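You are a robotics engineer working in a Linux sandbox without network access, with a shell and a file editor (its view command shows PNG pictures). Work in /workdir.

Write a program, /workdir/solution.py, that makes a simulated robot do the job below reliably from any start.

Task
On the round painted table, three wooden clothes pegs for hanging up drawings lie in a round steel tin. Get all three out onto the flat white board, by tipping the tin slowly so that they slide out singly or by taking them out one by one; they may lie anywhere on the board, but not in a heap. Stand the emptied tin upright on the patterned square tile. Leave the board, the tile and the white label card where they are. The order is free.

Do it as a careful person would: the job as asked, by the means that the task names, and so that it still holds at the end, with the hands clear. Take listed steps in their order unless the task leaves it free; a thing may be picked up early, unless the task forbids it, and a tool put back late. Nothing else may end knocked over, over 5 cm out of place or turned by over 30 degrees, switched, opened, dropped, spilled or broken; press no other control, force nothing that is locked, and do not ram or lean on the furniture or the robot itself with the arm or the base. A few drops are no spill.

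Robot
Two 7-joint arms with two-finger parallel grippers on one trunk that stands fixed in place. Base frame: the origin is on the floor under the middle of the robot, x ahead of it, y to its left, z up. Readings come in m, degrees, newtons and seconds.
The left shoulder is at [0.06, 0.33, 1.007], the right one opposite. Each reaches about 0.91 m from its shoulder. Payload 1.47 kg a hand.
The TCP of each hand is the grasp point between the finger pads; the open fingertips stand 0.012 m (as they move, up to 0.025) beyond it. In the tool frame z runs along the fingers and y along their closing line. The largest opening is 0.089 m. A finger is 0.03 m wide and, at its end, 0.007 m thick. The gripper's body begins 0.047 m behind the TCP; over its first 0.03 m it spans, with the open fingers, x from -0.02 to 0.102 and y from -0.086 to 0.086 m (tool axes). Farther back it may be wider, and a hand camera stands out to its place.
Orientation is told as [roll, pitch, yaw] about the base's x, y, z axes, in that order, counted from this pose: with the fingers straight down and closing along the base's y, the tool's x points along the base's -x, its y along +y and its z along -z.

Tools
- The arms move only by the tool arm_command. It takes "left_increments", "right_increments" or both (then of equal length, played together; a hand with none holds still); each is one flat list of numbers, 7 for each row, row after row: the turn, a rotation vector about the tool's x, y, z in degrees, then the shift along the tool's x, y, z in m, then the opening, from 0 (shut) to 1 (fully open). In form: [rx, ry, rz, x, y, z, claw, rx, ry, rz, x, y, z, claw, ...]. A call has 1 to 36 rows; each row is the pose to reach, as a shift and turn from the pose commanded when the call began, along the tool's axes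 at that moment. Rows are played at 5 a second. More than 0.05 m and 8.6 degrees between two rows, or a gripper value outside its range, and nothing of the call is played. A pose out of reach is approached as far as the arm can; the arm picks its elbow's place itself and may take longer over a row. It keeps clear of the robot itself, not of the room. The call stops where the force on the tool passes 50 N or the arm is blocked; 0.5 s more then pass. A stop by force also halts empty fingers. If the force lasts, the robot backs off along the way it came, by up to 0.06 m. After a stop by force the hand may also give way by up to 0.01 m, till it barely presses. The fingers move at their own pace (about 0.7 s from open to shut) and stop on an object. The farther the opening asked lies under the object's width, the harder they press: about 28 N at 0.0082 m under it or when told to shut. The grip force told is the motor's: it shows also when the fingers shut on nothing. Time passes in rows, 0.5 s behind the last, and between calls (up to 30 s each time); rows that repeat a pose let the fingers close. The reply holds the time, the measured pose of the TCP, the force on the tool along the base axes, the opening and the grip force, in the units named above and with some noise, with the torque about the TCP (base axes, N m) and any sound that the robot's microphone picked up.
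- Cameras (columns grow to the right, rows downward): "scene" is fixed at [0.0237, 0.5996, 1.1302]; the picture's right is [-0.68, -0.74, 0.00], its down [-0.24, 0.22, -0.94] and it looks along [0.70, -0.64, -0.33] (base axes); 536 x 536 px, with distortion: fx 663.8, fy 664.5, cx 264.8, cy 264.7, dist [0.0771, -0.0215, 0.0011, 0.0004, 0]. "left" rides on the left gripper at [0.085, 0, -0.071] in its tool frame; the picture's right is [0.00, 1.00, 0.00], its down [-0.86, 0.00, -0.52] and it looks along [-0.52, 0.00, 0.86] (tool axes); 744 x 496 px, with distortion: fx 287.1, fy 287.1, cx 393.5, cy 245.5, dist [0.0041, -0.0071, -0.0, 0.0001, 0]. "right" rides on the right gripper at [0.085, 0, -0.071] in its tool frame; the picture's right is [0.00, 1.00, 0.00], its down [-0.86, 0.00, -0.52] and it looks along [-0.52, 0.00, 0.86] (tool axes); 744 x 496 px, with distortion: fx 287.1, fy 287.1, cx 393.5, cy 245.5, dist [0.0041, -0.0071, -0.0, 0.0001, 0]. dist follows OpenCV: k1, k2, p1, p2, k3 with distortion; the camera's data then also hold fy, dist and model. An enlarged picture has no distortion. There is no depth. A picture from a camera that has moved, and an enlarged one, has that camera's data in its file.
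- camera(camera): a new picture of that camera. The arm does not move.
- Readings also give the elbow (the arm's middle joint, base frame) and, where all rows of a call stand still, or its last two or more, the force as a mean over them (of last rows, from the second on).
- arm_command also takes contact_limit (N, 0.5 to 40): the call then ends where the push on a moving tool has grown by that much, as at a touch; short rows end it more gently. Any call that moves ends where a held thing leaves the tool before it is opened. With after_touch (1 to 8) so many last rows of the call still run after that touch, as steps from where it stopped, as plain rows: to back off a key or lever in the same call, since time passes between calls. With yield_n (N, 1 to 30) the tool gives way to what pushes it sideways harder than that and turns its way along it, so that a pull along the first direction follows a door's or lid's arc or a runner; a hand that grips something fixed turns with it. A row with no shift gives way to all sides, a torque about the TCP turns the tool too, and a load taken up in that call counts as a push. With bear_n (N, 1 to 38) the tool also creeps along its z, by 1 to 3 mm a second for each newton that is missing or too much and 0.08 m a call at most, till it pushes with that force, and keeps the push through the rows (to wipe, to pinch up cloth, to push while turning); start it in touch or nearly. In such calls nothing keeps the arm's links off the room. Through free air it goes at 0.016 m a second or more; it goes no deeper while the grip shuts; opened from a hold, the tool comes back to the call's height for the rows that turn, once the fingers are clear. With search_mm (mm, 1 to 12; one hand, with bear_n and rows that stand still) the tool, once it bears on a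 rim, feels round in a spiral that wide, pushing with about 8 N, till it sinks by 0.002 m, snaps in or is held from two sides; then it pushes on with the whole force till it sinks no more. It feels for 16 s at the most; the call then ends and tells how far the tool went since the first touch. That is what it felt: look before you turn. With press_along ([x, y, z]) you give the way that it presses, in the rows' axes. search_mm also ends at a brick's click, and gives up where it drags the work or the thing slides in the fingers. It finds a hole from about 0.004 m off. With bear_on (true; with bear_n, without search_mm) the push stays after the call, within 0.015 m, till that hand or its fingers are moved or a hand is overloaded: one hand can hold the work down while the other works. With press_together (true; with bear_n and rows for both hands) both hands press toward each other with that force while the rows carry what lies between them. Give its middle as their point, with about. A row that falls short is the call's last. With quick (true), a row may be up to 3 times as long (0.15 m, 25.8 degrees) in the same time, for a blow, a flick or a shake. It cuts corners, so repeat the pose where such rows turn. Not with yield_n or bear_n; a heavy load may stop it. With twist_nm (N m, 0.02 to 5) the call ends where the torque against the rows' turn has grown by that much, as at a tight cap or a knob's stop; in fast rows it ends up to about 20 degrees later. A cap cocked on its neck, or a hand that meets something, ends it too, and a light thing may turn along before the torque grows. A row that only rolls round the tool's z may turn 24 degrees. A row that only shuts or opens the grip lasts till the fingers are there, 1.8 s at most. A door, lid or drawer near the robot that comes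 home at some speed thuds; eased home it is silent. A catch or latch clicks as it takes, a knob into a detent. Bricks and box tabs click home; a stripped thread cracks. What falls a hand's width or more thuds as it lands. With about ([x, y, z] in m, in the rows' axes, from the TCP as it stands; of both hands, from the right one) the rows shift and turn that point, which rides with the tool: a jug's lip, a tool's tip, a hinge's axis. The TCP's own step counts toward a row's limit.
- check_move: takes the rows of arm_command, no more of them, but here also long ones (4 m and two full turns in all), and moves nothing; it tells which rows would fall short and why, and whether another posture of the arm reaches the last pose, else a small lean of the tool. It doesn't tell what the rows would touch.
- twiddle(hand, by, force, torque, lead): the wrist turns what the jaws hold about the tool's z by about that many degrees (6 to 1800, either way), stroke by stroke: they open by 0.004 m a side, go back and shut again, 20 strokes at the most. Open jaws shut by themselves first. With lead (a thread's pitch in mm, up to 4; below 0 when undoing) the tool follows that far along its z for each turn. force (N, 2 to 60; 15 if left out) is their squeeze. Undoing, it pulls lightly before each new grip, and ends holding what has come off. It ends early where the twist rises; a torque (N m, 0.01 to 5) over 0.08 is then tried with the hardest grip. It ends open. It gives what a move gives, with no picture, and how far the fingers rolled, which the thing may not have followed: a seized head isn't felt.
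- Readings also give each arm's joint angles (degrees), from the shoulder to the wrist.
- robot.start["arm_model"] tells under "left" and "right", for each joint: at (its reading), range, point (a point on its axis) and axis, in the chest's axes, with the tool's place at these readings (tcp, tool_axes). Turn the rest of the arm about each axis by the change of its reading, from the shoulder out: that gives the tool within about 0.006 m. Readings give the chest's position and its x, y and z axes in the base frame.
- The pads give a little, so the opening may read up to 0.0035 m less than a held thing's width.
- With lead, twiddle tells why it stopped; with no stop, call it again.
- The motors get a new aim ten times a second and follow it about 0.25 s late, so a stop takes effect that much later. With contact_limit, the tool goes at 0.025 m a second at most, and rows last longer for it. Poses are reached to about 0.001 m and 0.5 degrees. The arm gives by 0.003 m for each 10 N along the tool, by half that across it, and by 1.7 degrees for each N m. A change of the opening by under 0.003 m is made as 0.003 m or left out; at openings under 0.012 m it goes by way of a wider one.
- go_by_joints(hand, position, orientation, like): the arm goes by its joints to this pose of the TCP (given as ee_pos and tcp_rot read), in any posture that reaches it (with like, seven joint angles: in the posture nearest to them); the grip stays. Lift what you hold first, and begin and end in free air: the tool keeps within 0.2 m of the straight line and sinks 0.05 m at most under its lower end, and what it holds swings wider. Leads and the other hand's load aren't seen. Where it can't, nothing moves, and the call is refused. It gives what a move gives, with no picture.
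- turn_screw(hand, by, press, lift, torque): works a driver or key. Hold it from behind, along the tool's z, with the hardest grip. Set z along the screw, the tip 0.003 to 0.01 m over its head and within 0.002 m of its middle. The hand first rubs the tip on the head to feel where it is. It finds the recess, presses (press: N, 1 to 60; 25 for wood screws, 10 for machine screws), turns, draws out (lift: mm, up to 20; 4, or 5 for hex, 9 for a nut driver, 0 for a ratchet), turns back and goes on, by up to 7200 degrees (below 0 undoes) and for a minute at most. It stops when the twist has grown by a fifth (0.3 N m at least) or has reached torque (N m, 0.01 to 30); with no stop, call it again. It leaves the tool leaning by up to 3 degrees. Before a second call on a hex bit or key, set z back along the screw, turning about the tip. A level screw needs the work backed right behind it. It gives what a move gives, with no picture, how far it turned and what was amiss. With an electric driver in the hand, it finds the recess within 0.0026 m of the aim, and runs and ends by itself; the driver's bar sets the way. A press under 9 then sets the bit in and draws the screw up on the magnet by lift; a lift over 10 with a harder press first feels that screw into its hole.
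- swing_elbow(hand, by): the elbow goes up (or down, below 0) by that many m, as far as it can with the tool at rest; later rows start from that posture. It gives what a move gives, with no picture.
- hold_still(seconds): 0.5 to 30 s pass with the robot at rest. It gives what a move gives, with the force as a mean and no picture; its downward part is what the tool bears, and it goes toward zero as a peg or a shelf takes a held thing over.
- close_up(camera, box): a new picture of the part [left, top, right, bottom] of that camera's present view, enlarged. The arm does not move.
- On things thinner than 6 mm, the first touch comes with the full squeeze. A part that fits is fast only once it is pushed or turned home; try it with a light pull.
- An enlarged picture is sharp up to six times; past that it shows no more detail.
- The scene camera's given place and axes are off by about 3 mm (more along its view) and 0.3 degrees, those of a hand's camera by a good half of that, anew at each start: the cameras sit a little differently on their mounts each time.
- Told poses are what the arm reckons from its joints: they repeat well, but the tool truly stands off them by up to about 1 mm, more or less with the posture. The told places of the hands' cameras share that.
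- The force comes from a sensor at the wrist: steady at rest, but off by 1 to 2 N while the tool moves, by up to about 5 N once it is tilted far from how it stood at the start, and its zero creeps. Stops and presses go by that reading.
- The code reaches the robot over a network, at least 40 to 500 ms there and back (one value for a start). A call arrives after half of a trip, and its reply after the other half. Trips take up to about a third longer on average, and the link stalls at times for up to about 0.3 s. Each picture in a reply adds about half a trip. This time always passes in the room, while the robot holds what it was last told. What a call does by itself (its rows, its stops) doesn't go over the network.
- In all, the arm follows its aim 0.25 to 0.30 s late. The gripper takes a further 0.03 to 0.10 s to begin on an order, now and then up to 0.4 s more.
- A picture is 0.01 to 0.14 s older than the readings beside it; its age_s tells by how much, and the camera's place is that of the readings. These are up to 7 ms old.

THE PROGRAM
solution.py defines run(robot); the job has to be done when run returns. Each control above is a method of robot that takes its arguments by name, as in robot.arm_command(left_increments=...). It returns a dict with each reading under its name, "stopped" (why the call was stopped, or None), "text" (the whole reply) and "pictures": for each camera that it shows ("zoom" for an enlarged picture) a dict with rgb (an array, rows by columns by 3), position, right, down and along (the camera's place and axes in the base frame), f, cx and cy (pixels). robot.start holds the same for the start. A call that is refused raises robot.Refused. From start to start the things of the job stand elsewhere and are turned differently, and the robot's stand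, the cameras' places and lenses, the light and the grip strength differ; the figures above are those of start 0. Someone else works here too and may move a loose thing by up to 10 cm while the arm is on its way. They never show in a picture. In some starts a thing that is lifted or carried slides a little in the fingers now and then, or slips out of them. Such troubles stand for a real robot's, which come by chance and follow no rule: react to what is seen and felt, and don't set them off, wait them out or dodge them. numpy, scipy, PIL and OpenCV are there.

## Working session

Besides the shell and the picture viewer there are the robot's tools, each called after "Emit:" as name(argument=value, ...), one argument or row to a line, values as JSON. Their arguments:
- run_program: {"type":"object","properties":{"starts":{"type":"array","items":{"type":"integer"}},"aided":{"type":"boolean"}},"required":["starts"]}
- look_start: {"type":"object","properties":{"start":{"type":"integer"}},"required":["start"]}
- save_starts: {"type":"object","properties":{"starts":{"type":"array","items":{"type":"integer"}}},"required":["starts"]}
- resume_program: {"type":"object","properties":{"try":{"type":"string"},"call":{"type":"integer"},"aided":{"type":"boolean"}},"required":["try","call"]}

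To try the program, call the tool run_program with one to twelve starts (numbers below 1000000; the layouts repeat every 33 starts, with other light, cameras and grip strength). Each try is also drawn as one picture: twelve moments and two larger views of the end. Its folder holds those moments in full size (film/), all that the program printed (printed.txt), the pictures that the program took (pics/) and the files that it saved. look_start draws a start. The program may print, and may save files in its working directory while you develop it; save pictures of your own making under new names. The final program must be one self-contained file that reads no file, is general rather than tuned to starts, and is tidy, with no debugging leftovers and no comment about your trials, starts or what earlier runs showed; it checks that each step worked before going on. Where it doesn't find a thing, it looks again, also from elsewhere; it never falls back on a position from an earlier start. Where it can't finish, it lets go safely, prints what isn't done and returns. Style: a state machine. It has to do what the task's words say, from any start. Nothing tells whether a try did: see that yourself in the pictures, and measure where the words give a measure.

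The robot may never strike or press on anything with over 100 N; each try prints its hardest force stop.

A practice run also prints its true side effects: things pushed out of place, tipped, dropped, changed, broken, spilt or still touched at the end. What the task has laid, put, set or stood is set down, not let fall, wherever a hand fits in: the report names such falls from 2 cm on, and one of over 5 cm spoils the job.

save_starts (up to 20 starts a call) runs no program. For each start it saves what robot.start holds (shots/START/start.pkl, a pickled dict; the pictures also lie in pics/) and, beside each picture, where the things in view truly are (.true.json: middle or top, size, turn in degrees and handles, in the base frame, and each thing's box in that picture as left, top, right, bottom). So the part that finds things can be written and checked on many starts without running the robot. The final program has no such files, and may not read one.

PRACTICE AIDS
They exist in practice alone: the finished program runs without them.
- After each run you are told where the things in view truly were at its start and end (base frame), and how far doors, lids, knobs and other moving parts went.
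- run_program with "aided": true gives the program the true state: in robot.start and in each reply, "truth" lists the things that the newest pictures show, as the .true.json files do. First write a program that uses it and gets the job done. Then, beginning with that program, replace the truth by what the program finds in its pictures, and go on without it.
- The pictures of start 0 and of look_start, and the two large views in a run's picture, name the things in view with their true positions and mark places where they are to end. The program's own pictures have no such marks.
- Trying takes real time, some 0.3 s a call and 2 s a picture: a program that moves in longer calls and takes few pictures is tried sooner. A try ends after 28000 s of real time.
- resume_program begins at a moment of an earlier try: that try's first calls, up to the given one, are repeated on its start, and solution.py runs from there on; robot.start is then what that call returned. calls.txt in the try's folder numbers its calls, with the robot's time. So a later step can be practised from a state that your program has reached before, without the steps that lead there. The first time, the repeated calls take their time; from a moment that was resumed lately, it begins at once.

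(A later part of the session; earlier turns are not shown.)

```bash
cd /workdir && md5sum solution.py && cat src/*.py | md5sum && ls runs | grep ^014 && ls runs/014_start942614 runs/014_start942614/film && tail -62 runs/014_start942614/calls.txt | cut -c1-200 | head -30
```

```text
c59d588a1ca0e6c5719ac6997f7c8e6d  solution.py
c59d588a1ca0e6c5719ac6997f7c8e6d  -
014_start137332
014_start143332
014_start2256
014_start226819
014_start233328
014_start481355
014_start6099
014_start668016
014_start668518
014_start836871
014_start942614
runs/014_start942614:
calls.txt
film
film.png
pics
printed.txt
solution.py

runs/014_start942614/film:
00_0s.png
01_13s.png
02_38s.png
03_48s.png
04_63s.png
05_81s.png
06_98s.png
07_125s.png
08_143s.png
09_163s.png
10_194s.png
11_205s.png
36 82.8 s camera
37 83.4 s close_up
38 89.9 s arm_command
39 90.2 s camera
40 92.7 s arm_command
41 97.7 s arm_command
42 99.0 s arm_command
43 100.9 s arm_command
44 104.8 s arm_command
45 108.7 s arm_command
46 110.0 s arm_command
47 111.5 s arm_command
48 115.3 s arm_command
49 115.6 s camera
50 116.2 s close_up
51 124.7 s arm_command
52 125.1 s camera
53 127.2 s arm_command
54 128.5 s hold_still
55 131.1 s arm_command
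56 132.6 s arm_command
57 134.5 s arm_command
58 136.1 s arm_command
59 137.4 s arm_command
60 143.1 s arm_command
61 143.5 s camera
62 144.1 s close_up
63 152.8 s arm_command
64 153.2 s camera
65 155.2 s arm_command
```

View /workdir/runs/014_start942614/film.png

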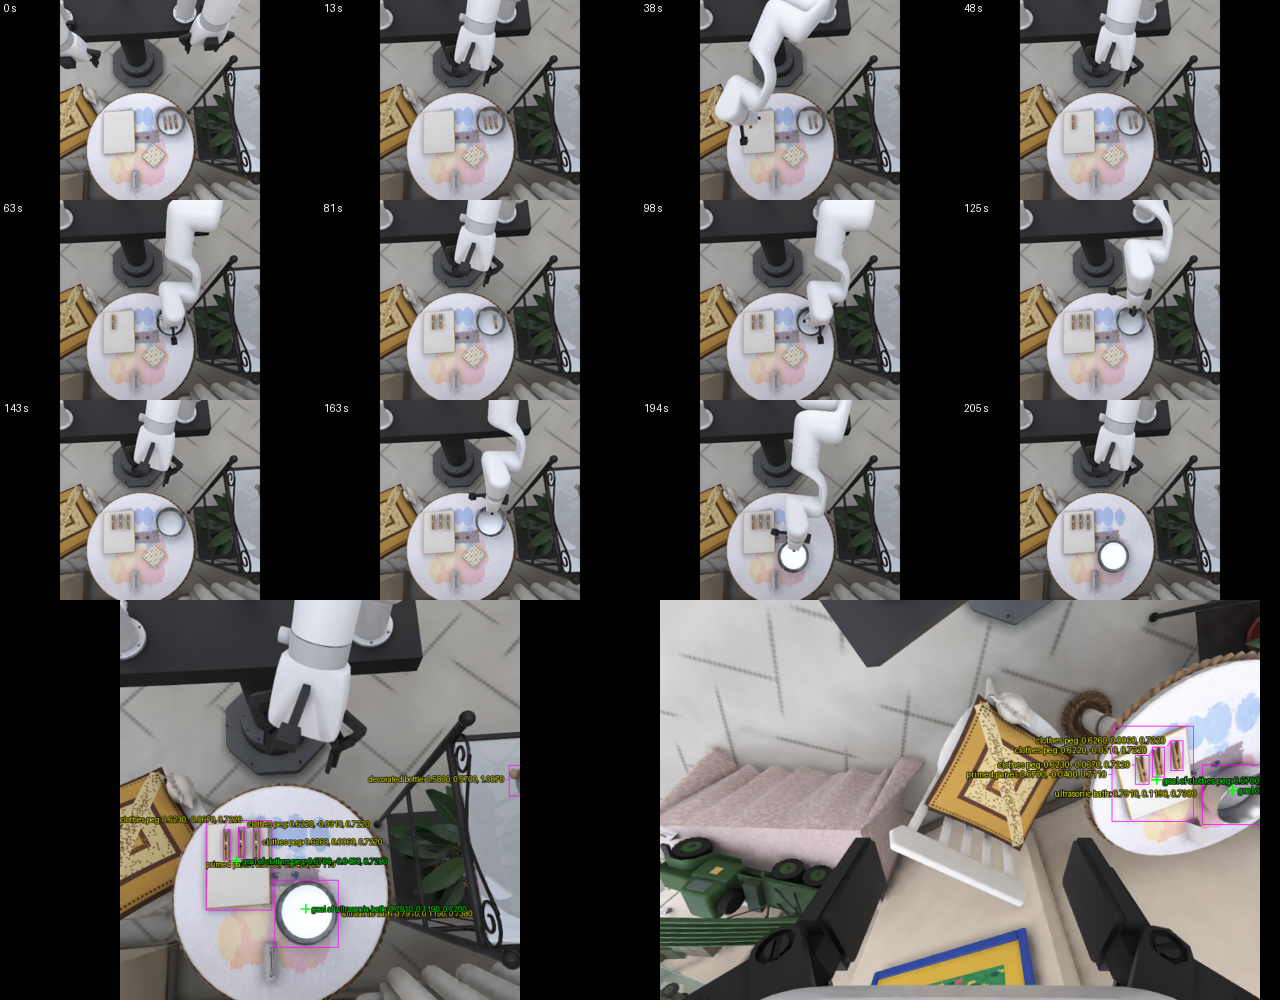

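Emit:
run_program(
  starts=[179661,943722,180353,313143,339500,215406,583418,947697,733298,676930,221788],
)

```text
start 179661: the program ran to its end; ended at 187 s after 90 calls; force stops 0; side effects: none; picture: runs/015_start179661/film.png
truly, at the start (base frame, m): clothes peg middle [0.497, 0.156, 0.714], turned -176.0 degrees; primed panel middle [0.57, -0.04, 0.711], turned 180.0 degrees; clothes peg middle [0.495, 0.182, 0.714], turned -176.0 degrees; clothes peg middle [0.499, 0.13, 0.714], turned -176.0 degrees; ultrasonic bath middle [0.497, 0.156, 0.73], turned -176.0 degrees; painted tile middle [0.717, 0.193, 0.709], turned -79.0 degrees; decorated bottle middle [0.48, 0.57, 1.087], turned -140.0 degrees; exhibit label middle [0.79, 0.03, 0.724], turned 180.0 degrees; seashell lamp base with its shade middle [0.635, 0.65, 1.167], turned 180.0 degrees
truly, at the end (base frame, m): clothes peg middle [0.527, -0.026, 0.722], turned -180.0 degrees; primed panel middle [0.57, -0.04, 0.711], turned 180.0 degrees; clothes peg middle [0.528, 0.011, 0.722], turned -180.0 degrees; clothes peg middle [0.53, -0.063, 0.722], turned -180.0 degrees; ultrasonic bath middle [0.717, 0.195, 0.738], turned -166.0 degrees; decorated bottle middle [0.48, 0.57, 1.087], turned -140.0 degrees
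Done.

start 943722: the program ran to its end; ended at 167 s after 106 calls; force stops 0; side effects: none; picture: runs/015_start943722/film.png
truly, at the start (base frame, m): clothes peg middle [0.58, 0.15, 0.714], turned -180.0 degrees; primed panel middle [0.62, -0.04, 0.711], turned -180.0 degrees; clothes peg middle [0.58, 0.176, 0.714], turned -180.0 degrees; clothes peg middle [0.58, 0.124, 0.714], turned -180.0 degrees; ultrasonic bath middle [0.58, 0.15, 0.73], turned -180.0 degrees; painted tile middle [0.83, 0.118, 0.709], turned 114.0 degrees; decorated bottle middle [0.53, 0.57, 1.087], turned -140.0 degrees
truly, at the end (base frame, m): clothes peg middle [0.578, -0.028, 0.722], turned 180.0 degrees; primed panel middle [0.62, -0.04, 0.711], turned -180.0 degrees; clothes peg middle [0.578, 0.009, 0.722], turned 180.0 degrees; clothes peg middle [0.578, -0.064, 0.722], turned -180.0 degrees; ultrasonic bath middle [0.827, 0.118, 0.738], turned -177.0 degrees; decorated bottle middle [0.53, 0.57, 1.087], turned -140.0 degrees
pick_peg: the fingers did not shut on one peg
Done.

start 180353: the program ran to its end; ended at 166 s after 87 calls; force stops 0; side effects: none; picture: runs/015_start180353/film.png
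truly, at the start (base frame, m): clothes peg middle [0.58, 0.1, 0.714], turned 180.0 degrees; primed panel middle [0.62, -0.09, 0.711], turned 180.0 degrees; clothes peg middle [0.58, 0.126, 0.714], turned 180.0 degrees; clothes peg middle [0.58, 0.074, 0.714], turned 180.0 degrees; ultrasonic bath middle [0.58, 0.1, 0.73], turned 180.0 degrees; painted tile middle [0.758, 0.075, 0.709], turned 96.0 degrees; decorated bottle middle [0.53, 0.52, 1.087], turned -140.0 degrees; seashell lamp base with its shade middle [0.685, 0.6, 1.167], turned 180.0 degrees
truly, at the end (base frame, m): clothes peg middle [0.58, -0.078, 0.722], turned -180.0 degrees; primed panel middle [0.62, -0.09, 0.711], turned 180.0 degrees; clothes peg middle [0.579, -0.041, 0.722], turned -180.0 degrees; clothes peg middle [0.578, -0.115, 0.722], turned -180.0 degrees; ultrasonic bath middle [0.758, 0.075, 0.738], turned 179.0 degrees; decorated bottle middle [0.53, 0.52, 1.087], turned -140.0 degrees
Done.

start 313143: the program ran to its end; ended at 163 s after 89 calls; force stops 0; side effects: none; picture: runs/015_start313143/film.png
truly, at the start (base frame, m): clothes peg middle [0.622, 0.166, 0.714], turned -157.0 degrees; primed panel middle [0.67, -0.04, 0.711], turned 180.0 degrees; clothes peg middle [0.612, 0.19, 0.714], turned -157.0 degrees; clothes peg middle [0.632, 0.142, 0.714], turned -157.0 degrees; ultrasonic bath middle [0.622, 0.166, 0.73], turned -157.0 degrees; painted tile middle [0.848, 0.181, 0.709], turned -5.0 degrees
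truly, at the end (base frame, m): clothes peg middle [0.628, -0.027, 0.722], turned 180.0 degrees; primed panel middle [0.67, -0.04, 0.711], turned 180.0 degrees; clothes peg middle [0.63, 0.012, 0.722], turned 180.0 degrees; clothes peg middle [0.629, -0.061, 0.722], turned -180.0 degrees; ultrasonic bath middle [0.845, 0.185, 0.738], turned -151.0 degrees
Done.

start 339500: the program ran to its end; ended at 159 s after 99 calls; force stops 0; side effects: none; picture: runs/015_start339500/film.png
truly, at the start (base frame, m): clothes peg middle [0.69, 0.136, 0.714], turned -7.0 degrees; primed panel middle [0.67, -0.09, 0.711], turned 180.0 degrees; clothes peg middle [0.687, 0.11, 0.714], turned -7.0 degrees; clothes peg middle [0.693, 0.162, 0.714], turned -7.0 degrees; ultrasonic bath middle [0.69, 0.136, 0.73], turned -7.0 degrees; painted tile middle [0.861, 0.069, 0.709], turned -136.0 degrees; decorated bottle middle [0.58, 0.52, 1.087], turned -140.0 degrees
truly, at the end (base frame, m): clothes peg middle [0.626, -0.077, 0.722], turned 0.0 degrees; primed panel middle [0.67, -0.09, 0.711], turned -180.0 degrees; clothes peg middle [0.622, -0.114, 0.722], turned 0.0 degrees; clothes peg middle [0.626, -0.04, 0.722], turned 0.0 degrees; ultrasonic bath middle [0.856, 0.069, 0.738], turned -6.0 degrees; decorated bottle middle [0.58, 0.52, 1.087], turned -140.0 degrees
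truly, parts that move: near radiator valve turns from 0 (shut) to 180 (open) degrees: 0 at the start, 0 to 0 on the way, 0 at the end
pick_peg: the fingers did not shut on one peg
Done.

start 215406: the program ran to its end; ended at 149 s after 82 calls; force stops 0; side effects: none; picture: runs/015_start215406/film.png
truly, at the start (base frame, m): clothes peg middle [0.567, 0.099, 0.714], turned 169.0 degrees; primed panel middle [0.57, -0.09, 0.711], turned 180.0 degrees; clothes peg middle [0.572, 0.124, 0.714], turned 169.0 degrees; clothes peg middle [0.562, 0.073, 0.714], turned 169.0 degrees; ultrasonic bath middle [0.567, 0.099, 0.73], turned 169.0 degrees; painted tile middle [0.717, 0.104, 0.709], turned 21.0 degrees; decorated bottle middle [0.48, 0.52, 1.087], turned -140.0 degrees; seashell lamp base with its shade middle [0.635, 0.6, 1.167], turned 180.0 degrees
truly, at the end (base frame, m): clothes peg middle [0.528, -0.077, 0.722], turned 180.0 degrees; primed panel middle [0.57, -0.09, 0.711], turned 180.0 degrees; clothes peg middle [0.529, -0.04, 0.722], turned -180.0 degrees; clothes peg middle [0.53, -0.114, 0.722], turned 180.0 degrees; ultrasonic bath middle [0.717, 0.106, 0.738], turned 174.0 degrees; decorated bottle middle [0.48, 0.52, 1.087], turned -140.0 degrees
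Done.

start 583418: the program ran to its end; ended at 138 s after 82 calls; force stops 0; side effects: none; picture: runs/015_start583418/film.png
truly, at the start (base frame, m): clothes peg middle [0.53, 0.1, 0.714], turned 180.0 degrees; primed panel middle [0.57, -0.09, 0.711], turned 180.0 degrees; clothes peg middle [0.53, 0.126, 0.714], turned 180.0 degrees; clothes peg middle [0.53, 0.074, 0.714], turned 180.0 degrees; ultrasonic bath middle [0.53, 0.1, 0.73], turned 180.0 degrees; painted tile middle [0.669, 0.089, 0.709], turned 175.0 degrees; decorated bottle middle [0.48, 0.52, 1.087], turned -140.0 degrees
truly, at the end (base frame, m): clothes peg middle [0.53, -0.077, 0.722], turned -180.0 degrees; primed panel middle [0.57, -0.09, 0.711], turned 180.0 degrees; clothes peg middle [0.529, -0.04, 0.722], turned 180.0 degrees; clothes peg middle [0.531, -0.113, 0.722], turned -180.0 degrees; ultrasonic bath middle [0.67, 0.09, 0.738], turned -175.0 degrees; decorated bottle middle [0.48, 0.52, 1.087], turned -140.0 degrees
Done.

start 947697: the program ran to its end; ended at 154 s after 93 calls; force stops 0; side effects: none; picture: runs/015_start947697/film.png
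truly, at the start (base frame, m): clothes peg middle [0.53, 0.15, 0.714], turned -180.0 degrees; primed panel middle [0.57, -0.04, 0.711], turned -180.0 degrees; clothes peg middle [0.53, 0.176, 0.714], turned -180.0 degrees; clothes peg middle [0.53, 0.124, 0.714], turned -180.0 degrees; ultrasonic bath middle [0.53, 0.15, 0.73], turned -180.0 degrees; painted tile middle [0.708, 0.17, 0.709], turned 136.0 degrees; decorated bottle middle [0.48, 0.57, 1.087], turned -140.0 degrees; exhibit label middle [0.79, 0.03, 0.724], turned -180.0 degrees
truly, at the end (base frame, m): clothes peg middle [0.531, 0.011, 0.722], turned -180.0 degrees; primed panel middle [0.57, -0.04, 0.711], turned -180.0 degrees; clothes peg middle [0.531, -0.023, 0.722], turned -180.0 degrees; clothes peg middle [0.531, -0.061, 0.722], turned 180.0 degrees; ultrasonic bath middle [0.708, 0.172, 0.738], turned -173.0 degrees; decorated bottle middle [0.48, 0.57, 1.087], turned -140.0 degrees
Done.

start 733298: the program ran to its end; ended at 161 s after 87 calls; force stops 0; side effects: none; picture: runs/015_start733298/film.png
truly, at the start (base frame, m): clothes peg middle [0.549, 0.113, 0.714], turned 0.0 degrees; primed panel middle [0.57, -0.14, 0.711], turned 180.0 degrees; clothes peg middle [0.549, 0.087, 0.714], turned 0.0 degrees; clothes peg middle [0.549, 0.139, 0.714], turned 0.0 degrees; ultrasonic bath middle [0.549, 0.113, 0.73], turned 0.0 degrees; painted tile middle [0.703, 0.006, 0.709], turned 3.0 degrees; decorated bottle middle [0.48, 0.47, 1.087], turned -140.0 degrees; exhibit label middle [0.79, -0.07, 0.724], turned 180.0 degrees; seashell lamp base with its shade middle [0.635, 0.55, 1.167], turned 180.0 degrees
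truly, at the end (base frame, m): clothes peg middle [0.525, -0.127, 0.722], turned 0.0 degrees; primed panel middle [0.57, -0.14, 0.711], turned 180.0 degrees; clothes peg middle [0.524, -0.163, 0.722], turned 0.0 degrees; clothes peg middle [0.526, -0.09, 0.722], turned 0.0 degrees; ultrasonic bath middle [0.698, 0.008, 0.738], turned -2.0 degrees; decorated bottle middle [0.48, 0.47, 1.087], turned -140.0 degrees
Done.

start 676930: the program ran to its end; ended at 155 s after 85 calls; force stops 0; side effects: none; picture: runs/015_start676930/film.png
truly, at the start (base frame, m): clothes peg middle [0.58, 0.1, 0.714], turned 180.0 degrees; primed panel middle [0.62, -0.09, 0.711], turned 180.0 degrees; clothes peg middle [0.58, 0.126, 0.714], turned 180.0 degrees; clothes peg middle [0.58, 0.074, 0.714], turned 180.0 degrees; ultrasonic bath middle [0.58, 0.1, 0.73], turned 180.0 degrees; painted tile middle [0.733, 0.111, 0.709], turned 26.0 degrees; decorated bottle middle [0.53, 0.52, 1.087], turned -140.0 degrees; exhibit label middle [0.84, -0.02, 0.724], turned 180.0 degrees
truly, at the end (base frame, m): clothes peg middle [0.578, -0.081, 0.722], turned -180.0 degrees; primed panel middle [0.62, -0.09, 0.711], turned 180.0 degrees; clothes peg middle [0.577, -0.043, 0.722], turned -180.0 degrees; clothes peg middle [0.579, -0.116, 0.722], turned 180.0 degrees; ultrasonic bath middle [0.734, 0.109, 0.738], turned -176.0 degrees; decorated bottle middle [0.53, 0.52, 1.087], turned -140.0 degrees
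Done.

start 221788: the program ran to its end; ended at 170 s after 96 calls; force stops 0; side effects: none; picture: runs/015_start221788/film.png
truly, at the start (base frame, m): clothes peg middle [0.519, 0.128, 0.714], turned -6.0 degrees; primed panel middle [0.62, -0.04, 0.711], turned -180.0 degrees; clothes peg middle [0.516, 0.102, 0.714], turned -6.0 degrees; clothes peg middle [0.522, 0.154, 0.714], turned -6.0 degrees; ultrasonic bath middle [0.519, 0.128, 0.73], turned -6.0 degrees; painted tile middle [0.792, 0.113, 0.709], turned -81.0 degrees; decorated bottle middle [0.53, 0.57, 1.087], turned -140.0 degrees
truly, at the end (base frame, m): clothes peg middle [0.576, -0.026, 0.722], turned 0.0 degrees; primed panel middle [0.62, -0.04, 0.711], turned -180.0 degrees; clothes peg middle [0.575, -0.062, 0.722], turned 0.0 degrees; clothes peg middle [0.576, 0.011, 0.722], turned 0.0 degrees; ultrasonic bath middle [0.79, 0.115, 0.738], turned 2.0 degrees; decorated bottle middle [0.53, 0.57, 1.087], turned -140.0 degrees
Done.
```

Emit:
run_program(
  starts=[196753,747134,213213,966800,414731,323423,23654,390916,448990,179806,157888],
)

```text
start 196753: the program ran to its end; ended at 214 s after 98 calls; force stops 0; side effects: none; picture: runs/016_start196753/film.png
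truly, at the start (base frame, m): clothes peg middle [0.632, 0.204, 0.714], turned -179.0 degrees; primed panel middle [0.62, -0.04, 0.711], turned 180.0 degrees; clothes peg middle [0.631, 0.23, 0.714], turned -179.0 degrees; clothes peg middle [0.633, 0.178, 0.714], turned -179.0 degrees; ultrasonic bath middle [0.632, 0.204, 0.73], turned -179.0 degrees; painted tile middle [0.811, 0.137, 0.709], turned 35.0 degrees; seashell lamp base with its shade middle [0.685, 0.65, 1.167], turned 180.0 degrees
truly, at the end (base frame, m): clothes peg middle [0.578, -0.028, 0.722], turned 180.0 degrees; primed panel middle [0.62, -0.04, 0.711], turned 180.0 degrees; clothes peg middle [0.579, 0.009, 0.722], turned -180.0 degrees; clothes peg middle [0.577, -0.064, 0.722], turned 180.0 degrees; ultrasonic bath middle [0.813, 0.137, 0.738], turned 179.0 degrees
pick_peg: the fingers did not shut on one peg
Done.

start 747134: the program ran to its end; ended at 169 s after 98 calls; force stops 0; side effects: none; picture: runs/016_start747134/film.png
truly, at the start (base frame, m): clothes peg middle [0.608, 0.072, 0.714], turned -5.0 degrees; primed panel middle [0.62, -0.14, 0.711], turned 180.0 degrees; clothes peg middle [0.606, 0.046, 0.714], turned -5.0 degrees; clothes peg middle [0.61, 0.098, 0.714], turned -5.0 degrees; ultrasonic bath middle [0.608, 0.072, 0.73], turned -5.0 degrees; painted tile middle [0.798, 0.127, 0.709], turned -180.0 degrees; decorated bottle middle [0.53, 0.47, 1.087], turned -140.0 degrees
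truly, at the end (base frame, m): clothes peg middle [0.577, -0.129, 0.722], turned 0.0 degrees; primed panel middle [0.62, -0.14, 0.711], turned 180.0 degrees; clothes peg middle [0.573, -0.165, 0.722], turned 0.0 degrees; clothes peg middle [0.577, -0.092, 0.722], turned 0.0 degrees; ultrasonic bath middle [0.798, 0.126, 0.738], turned 5.0 degrees; decorated bottle middle [0.53, 0.47, 1.087], turned -140.0 degrees
pick_peg: the fingers did not shut on one peg
Done.

start 213213: the program ran to its end; ended at 157 s after 86 calls; force stops 0; side effects: none; picture: runs/016_start213213/film.png
truly, at the start (base frame, m): clothes peg middle [0.58, 0.127, 0.714], turned -1.0 degrees; primed panel middle [0.67, -0.04, 0.711], turned -180.0 degrees; clothes peg middle [0.58, 0.101, 0.714], turned -1.0 degrees; clothes peg middle [0.581, 0.153, 0.714], turned -1.0 degrees; ultrasonic bath middle [0.58, 0.127, 0.73], turned -1.0 degrees; painted tile middle [0.74, 0.222, 0.709], turned 165.0 degrees; decorated bottle middle [0.58, 0.57, 1.087], turned -140.0 degrees
truly, at the end (base frame, m): clothes peg middle [0.627, -0.028, 0.722], turned 0.0 degrees; primed panel middle [0.67, -0.04, 0.711], turned -180.0 degrees; clothes peg middle [0.624, -0.058, 0.722], turned 0.0 degrees; clothes peg middle [0.626, 0.01, 0.722], turned 0.0 degrees; ultrasonic bath middle [0.738, 0.223, 0.738], turned 9.0 degrees
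lay_peg: stopped in row 11 (left hand): the held thing left the tool; the commanded pose is now the measured one
Done.

start 966800: the program ran to its end; ended at 144 s after 81 calls; force stops 0; side effects: none; picture: runs/016_start966800/film.png
truly, at the start (base frame, m): clothes peg middle [0.593, 0.126, 0.714], turned 2.0 degrees; primed panel middle [0.62, -0.09, 0.711], turned 180.0 degrees; clothes peg middle [0.594, 0.1, 0.714], turned 2.0 degrees; clothes peg middle [0.592, 0.152, 0.714], turned 2.0 degrees; ultrasonic bath middle [0.593, 0.126, 0.73], turned 2.0 degrees; painted tile middle [0.742, 0.124, 0.709], turned -56.0 degrees; exhibit label middle [0.84, -0.02, 0.724], turned 180.0 degrees
truly, at the end (base frame, m): clothes peg middle [0.572, -0.078, 0.722], turned 0.0 degrees; primed panel middle [0.62, -0.09, 0.711], turned 180.0 degrees; clothes peg middle [0.574, -0.114, 0.722], turned 0.0 degrees; clothes peg middle [0.573, -0.042, 0.722], turned 0.0 degrees; ultrasonic bath middle [0.74, 0.122, 0.738], turned 3.0 degrees; decorated bottle middle [0.53, 0.52, 1.087], turned -140.0 degrees
Done.

start 414731: the program ran to its end; ended at 164 s after 100 calls; force stops 0; side effects: none; picture: runs/016_start414731/film.png
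truly, at the start (base frame, m): clothes peg middle [0.58, 0.15, 0.714], turned -180.0 degrees; primed panel middle [0.62, -0.04, 0.711], turned -180.0 degrees; clothes peg middle [0.58, 0.176, 0.714], turned -180.0 degrees; clothes peg middle [0.58, 0.124, 0.714], turned -180.0 degrees; ultrasonic bath middle [0.58, 0.15, 0.73], turned -180.0 degrees; painted tile middle [0.785, 0.136, 0.709], turned 101.0 degrees; decorated bottle middle [0.53, 0.57, 1.087], turned -140.0 degrees
truly, at the end (base frame, m): clothes peg middle [0.581, -0.023, 0.722], turned -180.0 degrees; primed panel middle [0.62, -0.04, 0.711], turned -180.0 degrees; clothes peg middle [0.581, 0.012, 0.722], turned -180.0 degrees; clothes peg middle [0.581, -0.062, 0.722], turned -180.0 degrees; ultrasonic bath middle [0.785, 0.14, 0.738], turned -175.0 degrees; decorated bottle middle [0.53, 0.57, 1.087], turned -140.0 degrees
pick_peg: the fingers did not shut on one peg
Done.

start 323423: the program ran to its end; ended at 175 s after 103 calls; force stops 0; side effects: none; picture: runs/016_start323423/film.png
truly, at the start (base frame, m): clothes peg middle [0.58, 0.15, 0.714], turned 180.0 degrees; primed panel middle [0.62, -0.04, 0.711], turned 180.0 degrees; clothes peg middle [0.58, 0.176, 0.714], turned 180.0 degrees; clothes peg middle [0.58, 0.124, 0.714], turned 180.0 degrees; ultrasonic bath middle [0.58, 0.15, 0.73], turned 180.0 degrees; painted tile middle [0.827, 0.165, 0.709], turned -68.0 degrees; decorated bottle middle [0.53, 0.57, 1.087], turned -140.0 degrees; exhibit label middle [0.84, 0.03, 0.724], turned 180.0 degrees
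truly, at the end (base frame, m): clothes peg middle [0.576, -0.028, 0.722], turned -180.0 degrees; primed panel middle [0.62, -0.04, 0.711], turned 180.0 degrees; clothes peg middle [0.577, 0.009, 0.722], turned 180.0 degrees; clothes peg middle [0.577, -0.064, 0.722], turned -180.0 degrees; ultrasonic bath middle [0.827, 0.166, 0.738], turned -174.0 degrees; decorated bottle middle [0.53, 0.57, 1.087], turned -140.0 degrees
pick_peg: the fingers did not shut on one peg
Done.

start 23654: the program ran to its end; ended at 171 s after 84 calls; force stops 0; side effects: none; picture: runs/016_start23654/film.png
truly, at the start (base frame, m): clothes peg middle [0.526, 0.12, 0.714], turned 1.0 degrees; primed panel middle [0.57, -0.09, 0.711], turned -180.0 degrees; clothes peg middle [0.526, 0.094, 0.714], turned 1.0 degrees; clothes peg middle [0.526, 0.146, 0.714], turned 1.0 degrees; ultrasonic bath middle [0.526, 0.12, 0.73], turned 1.0 degrees; painted tile middle [0.695, 0.14, 0.709], turned -103.0 degrees; decorated bottle middle [0.48, 0.52, 1.087], turned -140.0 degrees
truly, at the end (base frame, m): clothes peg middle [0.526, -0.078, 0.722], turned 0.0 degrees; primed panel middle [0.57, -0.09, 0.711], turned -180.0 degrees; clothes peg middle [0.524, -0.114, 0.722], turned 0.0 degrees; clothes peg middle [0.526, -0.041, 0.722], turned 0.0 degrees; ultrasonic bath middle [0.697, 0.141, 0.738], turned 8.0 degrees; painted tile middle [0.695, 0.14, 0.709], turned -103.0 degrees; decorated bottle middle [0.48, 0.52, 1.087], turned -140.0 degrees
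Done.

start 390916: the program ran to its end; ended at 154 s after 84 calls; force stops 0; side effects: none; picture: runs/016_start390916/film.png
truly, at the start (base frame, m): clothes peg middle [0.63, 0.15, 0.714], turned 180.0 degrees; primed panel middle [0.67, -0.04, 0.711], turned 180.0 degrees; clothes peg middle [0.63, 0.176, 0.714], turned 180.0 degrees; clothes peg middle [0.63, 0.124, 0.714], turned 180.0 degrees; ultrasonic bath middle [0.63, 0.15, 0.73], turned 180.0 degrees; painted tile middle [0.797, 0.19, 0.709], turned -137.0 degrees; decorated bottle middle [0.58, 0.57, 1.087], turned -140.0 degrees
truly, at the end (base frame, m): clothes peg middle [0.626, -0.026, 0.722], turned 180.0 degrees; primed panel middle [0.67, -0.04, 0.711], turned 180.0 degrees; clothes peg middle [0.628, 0.011, 0.722], turned -180.0 degrees; clothes peg middle [0.627, -0.062, 0.722], turned 180.0 degrees; ultrasonic bath middle [0.796, 0.192, 0.738], turned -174.0 degrees; painted tile middle [0.797, 0.19, 0.709], turned -137.0 degrees; decorated bottle middle [0.58, 0.57, 1.087], turned -140.0 degrees
Done.

start 448990: the program ran to its end; ended at 165 s after 90 calls; force stops 0; side effects: none; picture: runs/016_start448990/film.png
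truly, at the start (base frame, m): clothes peg middle [0.4, 0.511, 0.714], turned 36.0 degrees; primed panel middle [0.573, 0.375, 0.711], turned -135.0 degrees; clothes peg middle [0.415, 0.49, 0.714], turned 36.0 degrees; clothes peg middle [0.385, 0.532, 0.714], turned 36.0 degrees; ultrasonic bath middle [0.4, 0.511, 0.73], turned 36.0 degrees; painted tile middle [0.542, 0.636, 0.709], turned 2.0 degrees
truly, at the end (base frame, m): clothes peg middle [0.534, 0.354, 0.722], turned 44.0 degrees; primed panel middle [0.573, 0.375, 0.711], turned -135.0 degrees; clothes peg middle [0.557, 0.327, 0.722], turned 44.0 degrees; clothes peg middle [0.508, 0.382, 0.722], turned 44.0 degrees; ultrasonic bath middle [0.54, 0.635, 0.738], turned 41.0 degrees
Done.

start 179806: the program ran to its end; ended at 154 s after 87 calls; force stops 0; side effects: none; picture: runs/016_start179806/film.png
truly, at the start (base frame, m): clothes peg middle [0.58, 0.1, 0.714], turned 180.0 degrees; primed panel middle [0.62, -0.09, 0.711], turned 180.0 degrees; clothes peg middle [0.58, 0.126, 0.714], turned 180.0 degrees; clothes peg middle [0.58, 0.074, 0.714], turned 180.0 degrees; ultrasonic bath middle [0.58, 0.1, 0.73], turned 180.0 degrees; painted tile middle [0.77, 0.074, 0.709], turned 121.0 degrees; decorated bottle middle [0.53, 0.52, 1.087], turned -140.0 degrees
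truly, at the end (base frame, m): clothes peg middle [0.578, -0.08, 0.722], turned -180.0 degrees; primed panel middle [0.62, -0.09, 0.711], turned 180.0 degrees; clothes peg middle [0.577, -0.044, 0.722], turned -180.0 degrees; clothes peg middle [0.577, -0.117, 0.722], turned 180.0 degrees; ultrasonic bath middle [0.77, 0.07, 0.738], turned -179.0 degrees; decorated bottle middle [0.53, 0.52, 1.087], turned -140.0 degrees
truly, parts that move: near radiator valve turns from 0 (shut) to 180 (open) degrees: 0 at the start, 0 to 0 on the way, 0 at the end
Done.

start 157888: the program ran to its end; ended at 167 s after 85 calls; force stops 0; side effects: none; picture: runs/016_start157888/film.png
truly, at the start (base frame, m): clothes peg middle [0.568, 0.054, 0.714], turned -17.0 degrees; primed panel middle [0.62, -0.14, 0.711], turned 180.0 degrees; clothes peg middle [0.56, 0.029, 0.714], turned -17.0 degrees; clothes peg middle [0.576, 0.079, 0.714], turned -17.0 degrees; ultrasonic bath middle [0.568, 0.054, 0.73], turned -17.0 degrees; painted tile middle [0.739, 0.064, 0.709], turned 42.0 degrees; decorated bottle middle [0.53, 0.47, 1.087], turned -140.0 degrees; exhibit label middle [0.84, -0.07, 0.724], turned 180.0 degrees
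truly, at the end (base frame, m): clothes peg middle [0.576, -0.129, 0.722], turned 0.0 degrees; primed panel middle [0.62, -0.14, 0.711], turned 180.0 degrees; clothes peg middle [0.575, -0.165, 0.722], turned 0.0 degrees; clothes peg middle [0.576, -0.092, 0.722], turned 0.0 degrees; ultrasonic bath middle [0.739, 0.064, 0.738], turned -12.0 degrees; decorated bottle middle [0.53, 0.47, 1.087], turned -140.0 degrees
Done.
```

```bash
cd /workdir && for r in 014_start226819 015_start943722 015_start339500; do echo $r; ls runs/$r/pics | grep png | head -24 | tr '\n' ' '; echo; awk '{printf "%s:%s ", $1, substr($4,1,3)}' runs/$r/calls.txt | cut -c1-520; echo; done
```

```text
014_start226819
000_left.png 000_right.png 000_scene.png 001_left.png 002_right.png 011_left.png 012_zoom.png 015_left.png 028_left.png 029_zoom.png 032_left.png 046_left.png 047_zoom.png 051_left.png 060_left.png 061_zoom.png 064_left.png 076_left.png 077_zoom.png 081_left.png 089_left.png 092_left.png 096_left.png 099_left.png 
1:cam 2:cam 3:arm 4:arm 5:go_ 6:go_ 7:go_ 8:arm 9:cam 10:clo 11:arm 12:cam 13:arm 14:arm 15:arm 16:arm 17:arm 18:arm 19:arm 20:arm 21:arm 22:cam 23:clo 24:arm 25:cam 26:arm 27:arm 28:arm 29:arm 30:arm 31:arm 32:arm 33:arm 34:arm 35:go_ 36:cam 37:clo 38:arm 39:cam 40:arm 41:arm 42:arm 43:arm 44:arm 45:arm 46:cam 47:clo 48:arm 49:cam 50:arm 51:arm 52:arm 53:arm 54:arm 55:arm 56:arm 57:arm 58:arm 59:cam 60:clo 61:arm 62:cam 63:arm 64:hol 65:arm 66:arm 67:arm 68:hol 69:cam 70:arm 71:hol 72:cam 73:arm 74:hol 75:cam 76:a

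015_start943722
000_left.png 000_right.png 000_scene.png 001_left.png 002_right.png 010_left.png 011_zoom.png 014_left.png 027_left.png 028_zoom.png 031_left.png 045_left.png 046_zoom.png 049_left.png 058_left.png 059_zoom.png 062_left.png 075_left.png 076_zoom.png 079_left.png 087_left.png 090_left.png 093_left.png 097_left.png 
1:cam 2:cam 3:arm 4:arm 5:go_ 6:go_ 7:go_ 8:arm 9:cam 10:clo 11:arm 12:cam 13:arm 14:arm 15:arm 16:arm 17:arm 18:arm 19:arm 20:arm 21:arm 22:cam 23:clo 24:arm 25:cam 26:arm 27:arm 28:arm 29:arm 30:arm 31:arm 32:arm 33:arm 34:arm 35:go_ 36:cam 37:clo 38:arm 39:cam 40:arm 41:arm 42:arm 43:arm 44:arm 45:arm 46:cam 47:clo 48:arm 49:cam 50:arm 51:arm 52:arm 53:arm 54:arm 55:arm 56:arm 57:arm 58:arm 59:cam 60:clo 61:arm 62:cam 63:arm 64:hol 65:arm 66:arm 67:arm 68:hol 69:cam 70:arm 71:hol 72:cam 73:arm 74:hol 75:cam 76:a

015_start339500
000_left.png 000_right.png 000_scene.png 001_left.png 002_right.png 011_left.png 012_zoom.png 015_left.png 029_left.png 030_zoom.png 033_left.png 047_left.png 048_zoom.png 051_left.png 060_left.png 061_zoom.png 064_left.png 077_left.png 078_zoom.png 081_left.png 089_left.png 092_left.png 095_left.png 099_left.png 
1:cam 2:cam 3:arm 4:arm 5:go_ 6:go_ 7:go_ 8:arm 9:cam 10:clo 11:arm 12:cam 13:arm 14:arm 15:arm 16:arm 17:arm 18:arm 19:arm 20:arm 21:arm 22:go_ 23:cam 24:clo 25:arm 26:cam 27:arm 28:arm 29:arm 30:arm 31:arm 32:arm 33:arm 34:arm 35:arm 36:go_ 37:cam 38:clo 39:arm 40:cam 41:arm 42:arm 43:arm 44:arm 45:arm 46:arm 47:cam 48:clo 49:arm 50:cam 51:arm 52:arm 53:arm 54:arm 55:arm 56:arm 57:arm 58:arm 59:arm 60:cam 61:clo 62:arm 63:cam 64:arm 65:hol 66:arm 67:arm 68:arm 69:hol 70:cam 71:arm 72:hol 73:cam 74:arm 75:hol 76:c
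```

```bash
cd /workdir && python - <<'E'
import glob,cv2,numpy as np
runs=['014_start226819','015_start943722','015_start339500','016_start196753','016_start747134','016_start414731','016_start323423','016_start213213']
rows=[]
for r in runs:
    z=sorted(glob.glob(f'runs/{r}/pics/*_zoom.png'))
    ims=[]
    for f in z[:5]:
        im=cv2.imread(f); h,w=im.shape[:2]
        im=cv2.resize(im[int(.22*h):int(.98*h),int(.05*w):int(.95*w)],(290,200),interpolation=cv2.INTER_AREA)
        cv2.putText(im,r[9:]+' '+f.split('/')[-1][:3],(4,14),0,.45,(0,0,255),1); ims.append(im)
    while len(ims)<5: ims.append(np.zeros_like(ims[0]))
    rows.append(np.hstack(ims))
cv2.imwrite('dev/misses.png',np.vstack(rows))
E
```

```text
(no output)
```

View /workdir/dev/misses.png

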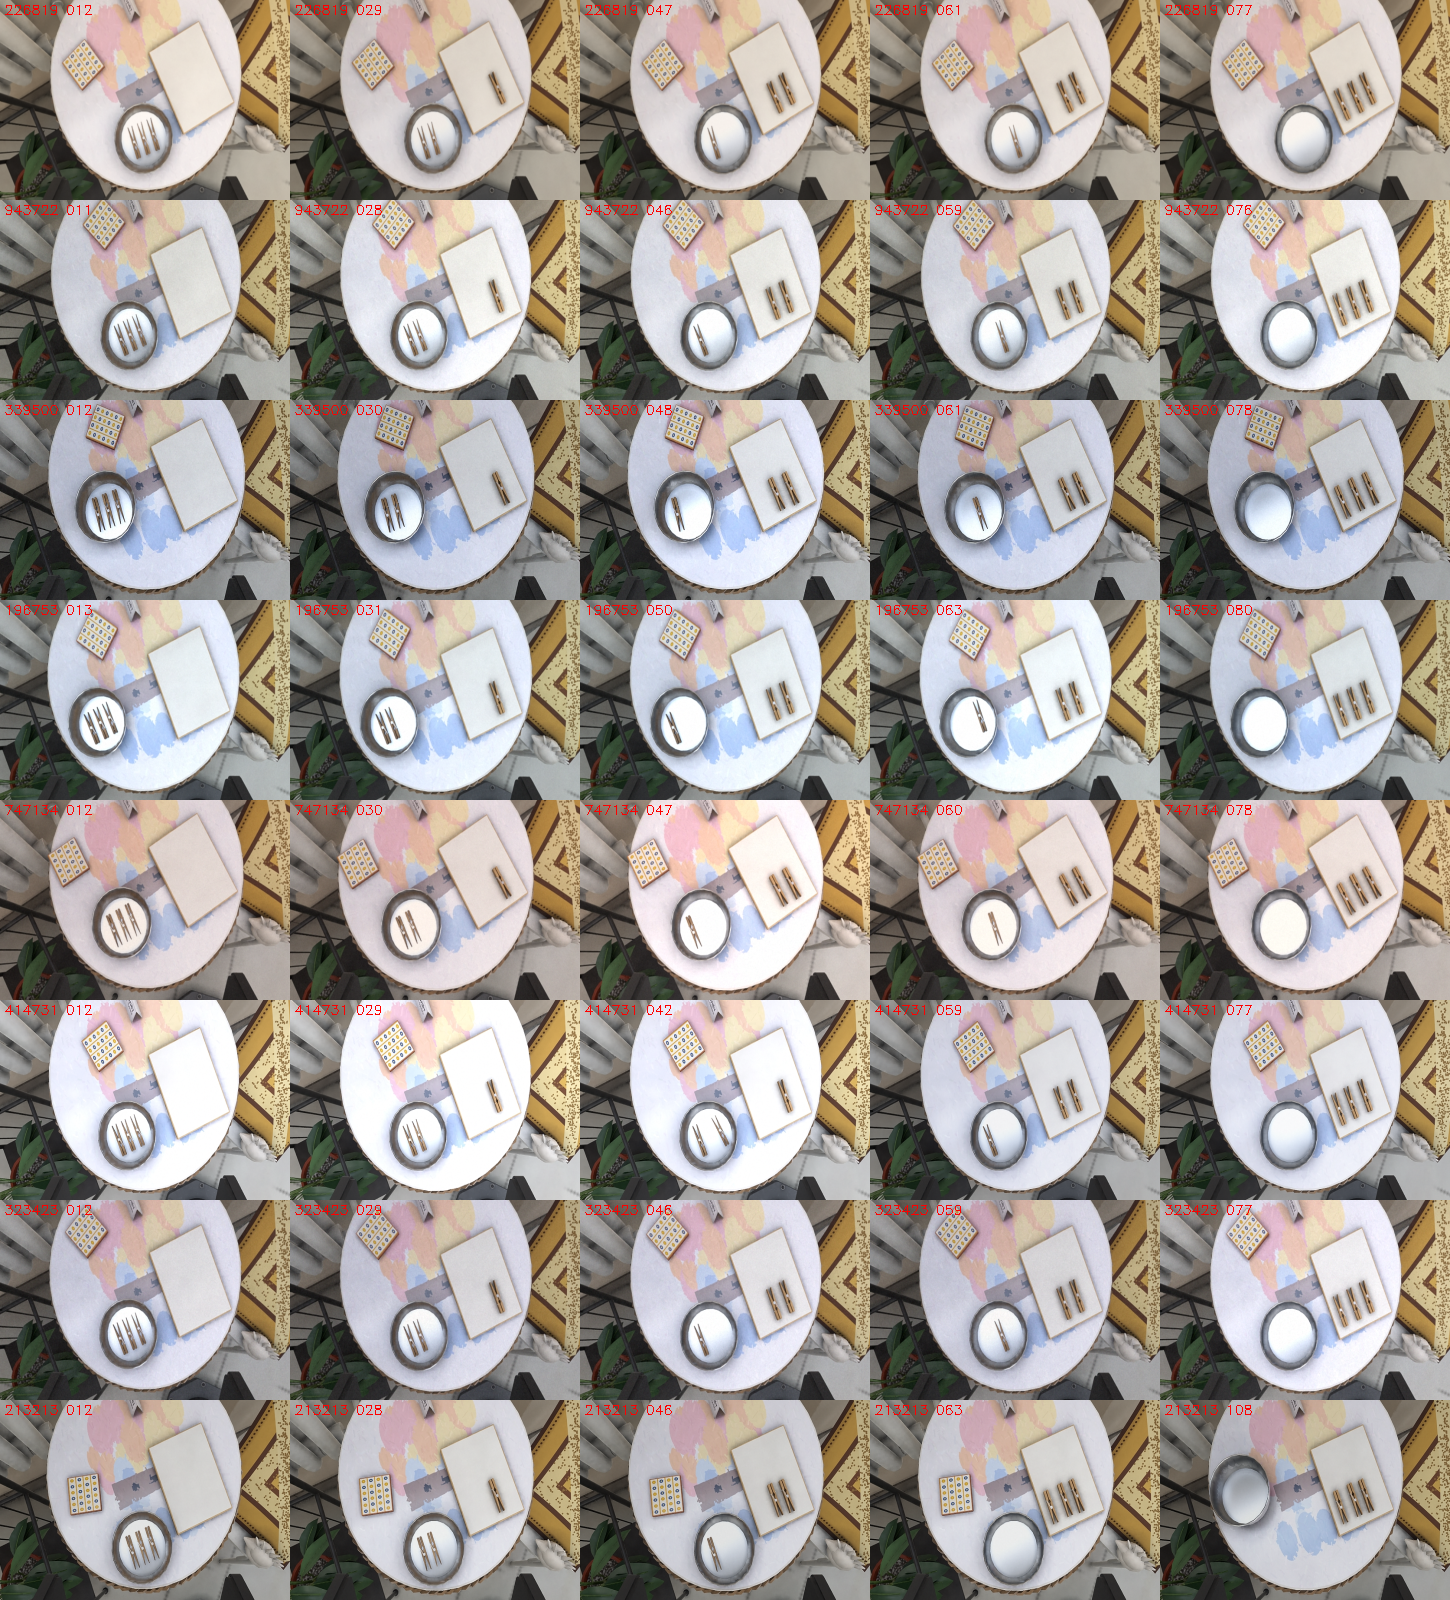

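```bash
cd /workdir && md5sum solution.py runs/01[456]_*/solution.py | cut -c1-32 | sort | uniq -c; cat runs/01[456]_*/printed.txt | cut -c1-90 | sort | uniq -c; grep -n "truth\|open(\|pickle\|SABOTAGE\|_log" solution.py || echo "no development code"
```

```text
     34 c59d588a1ca0e6c5719ac6997f7c8e6d
     33 Done.
      1 lay_peg: stopped in row 11 (left hand): the held thing left the tool; the commanded pose i
      7 pick_peg: the fingers did not shut on one peg
      1 pick_tin: stopped in row 6 (left hand): the held thing left the tool; the commanded pose i
no development code
```

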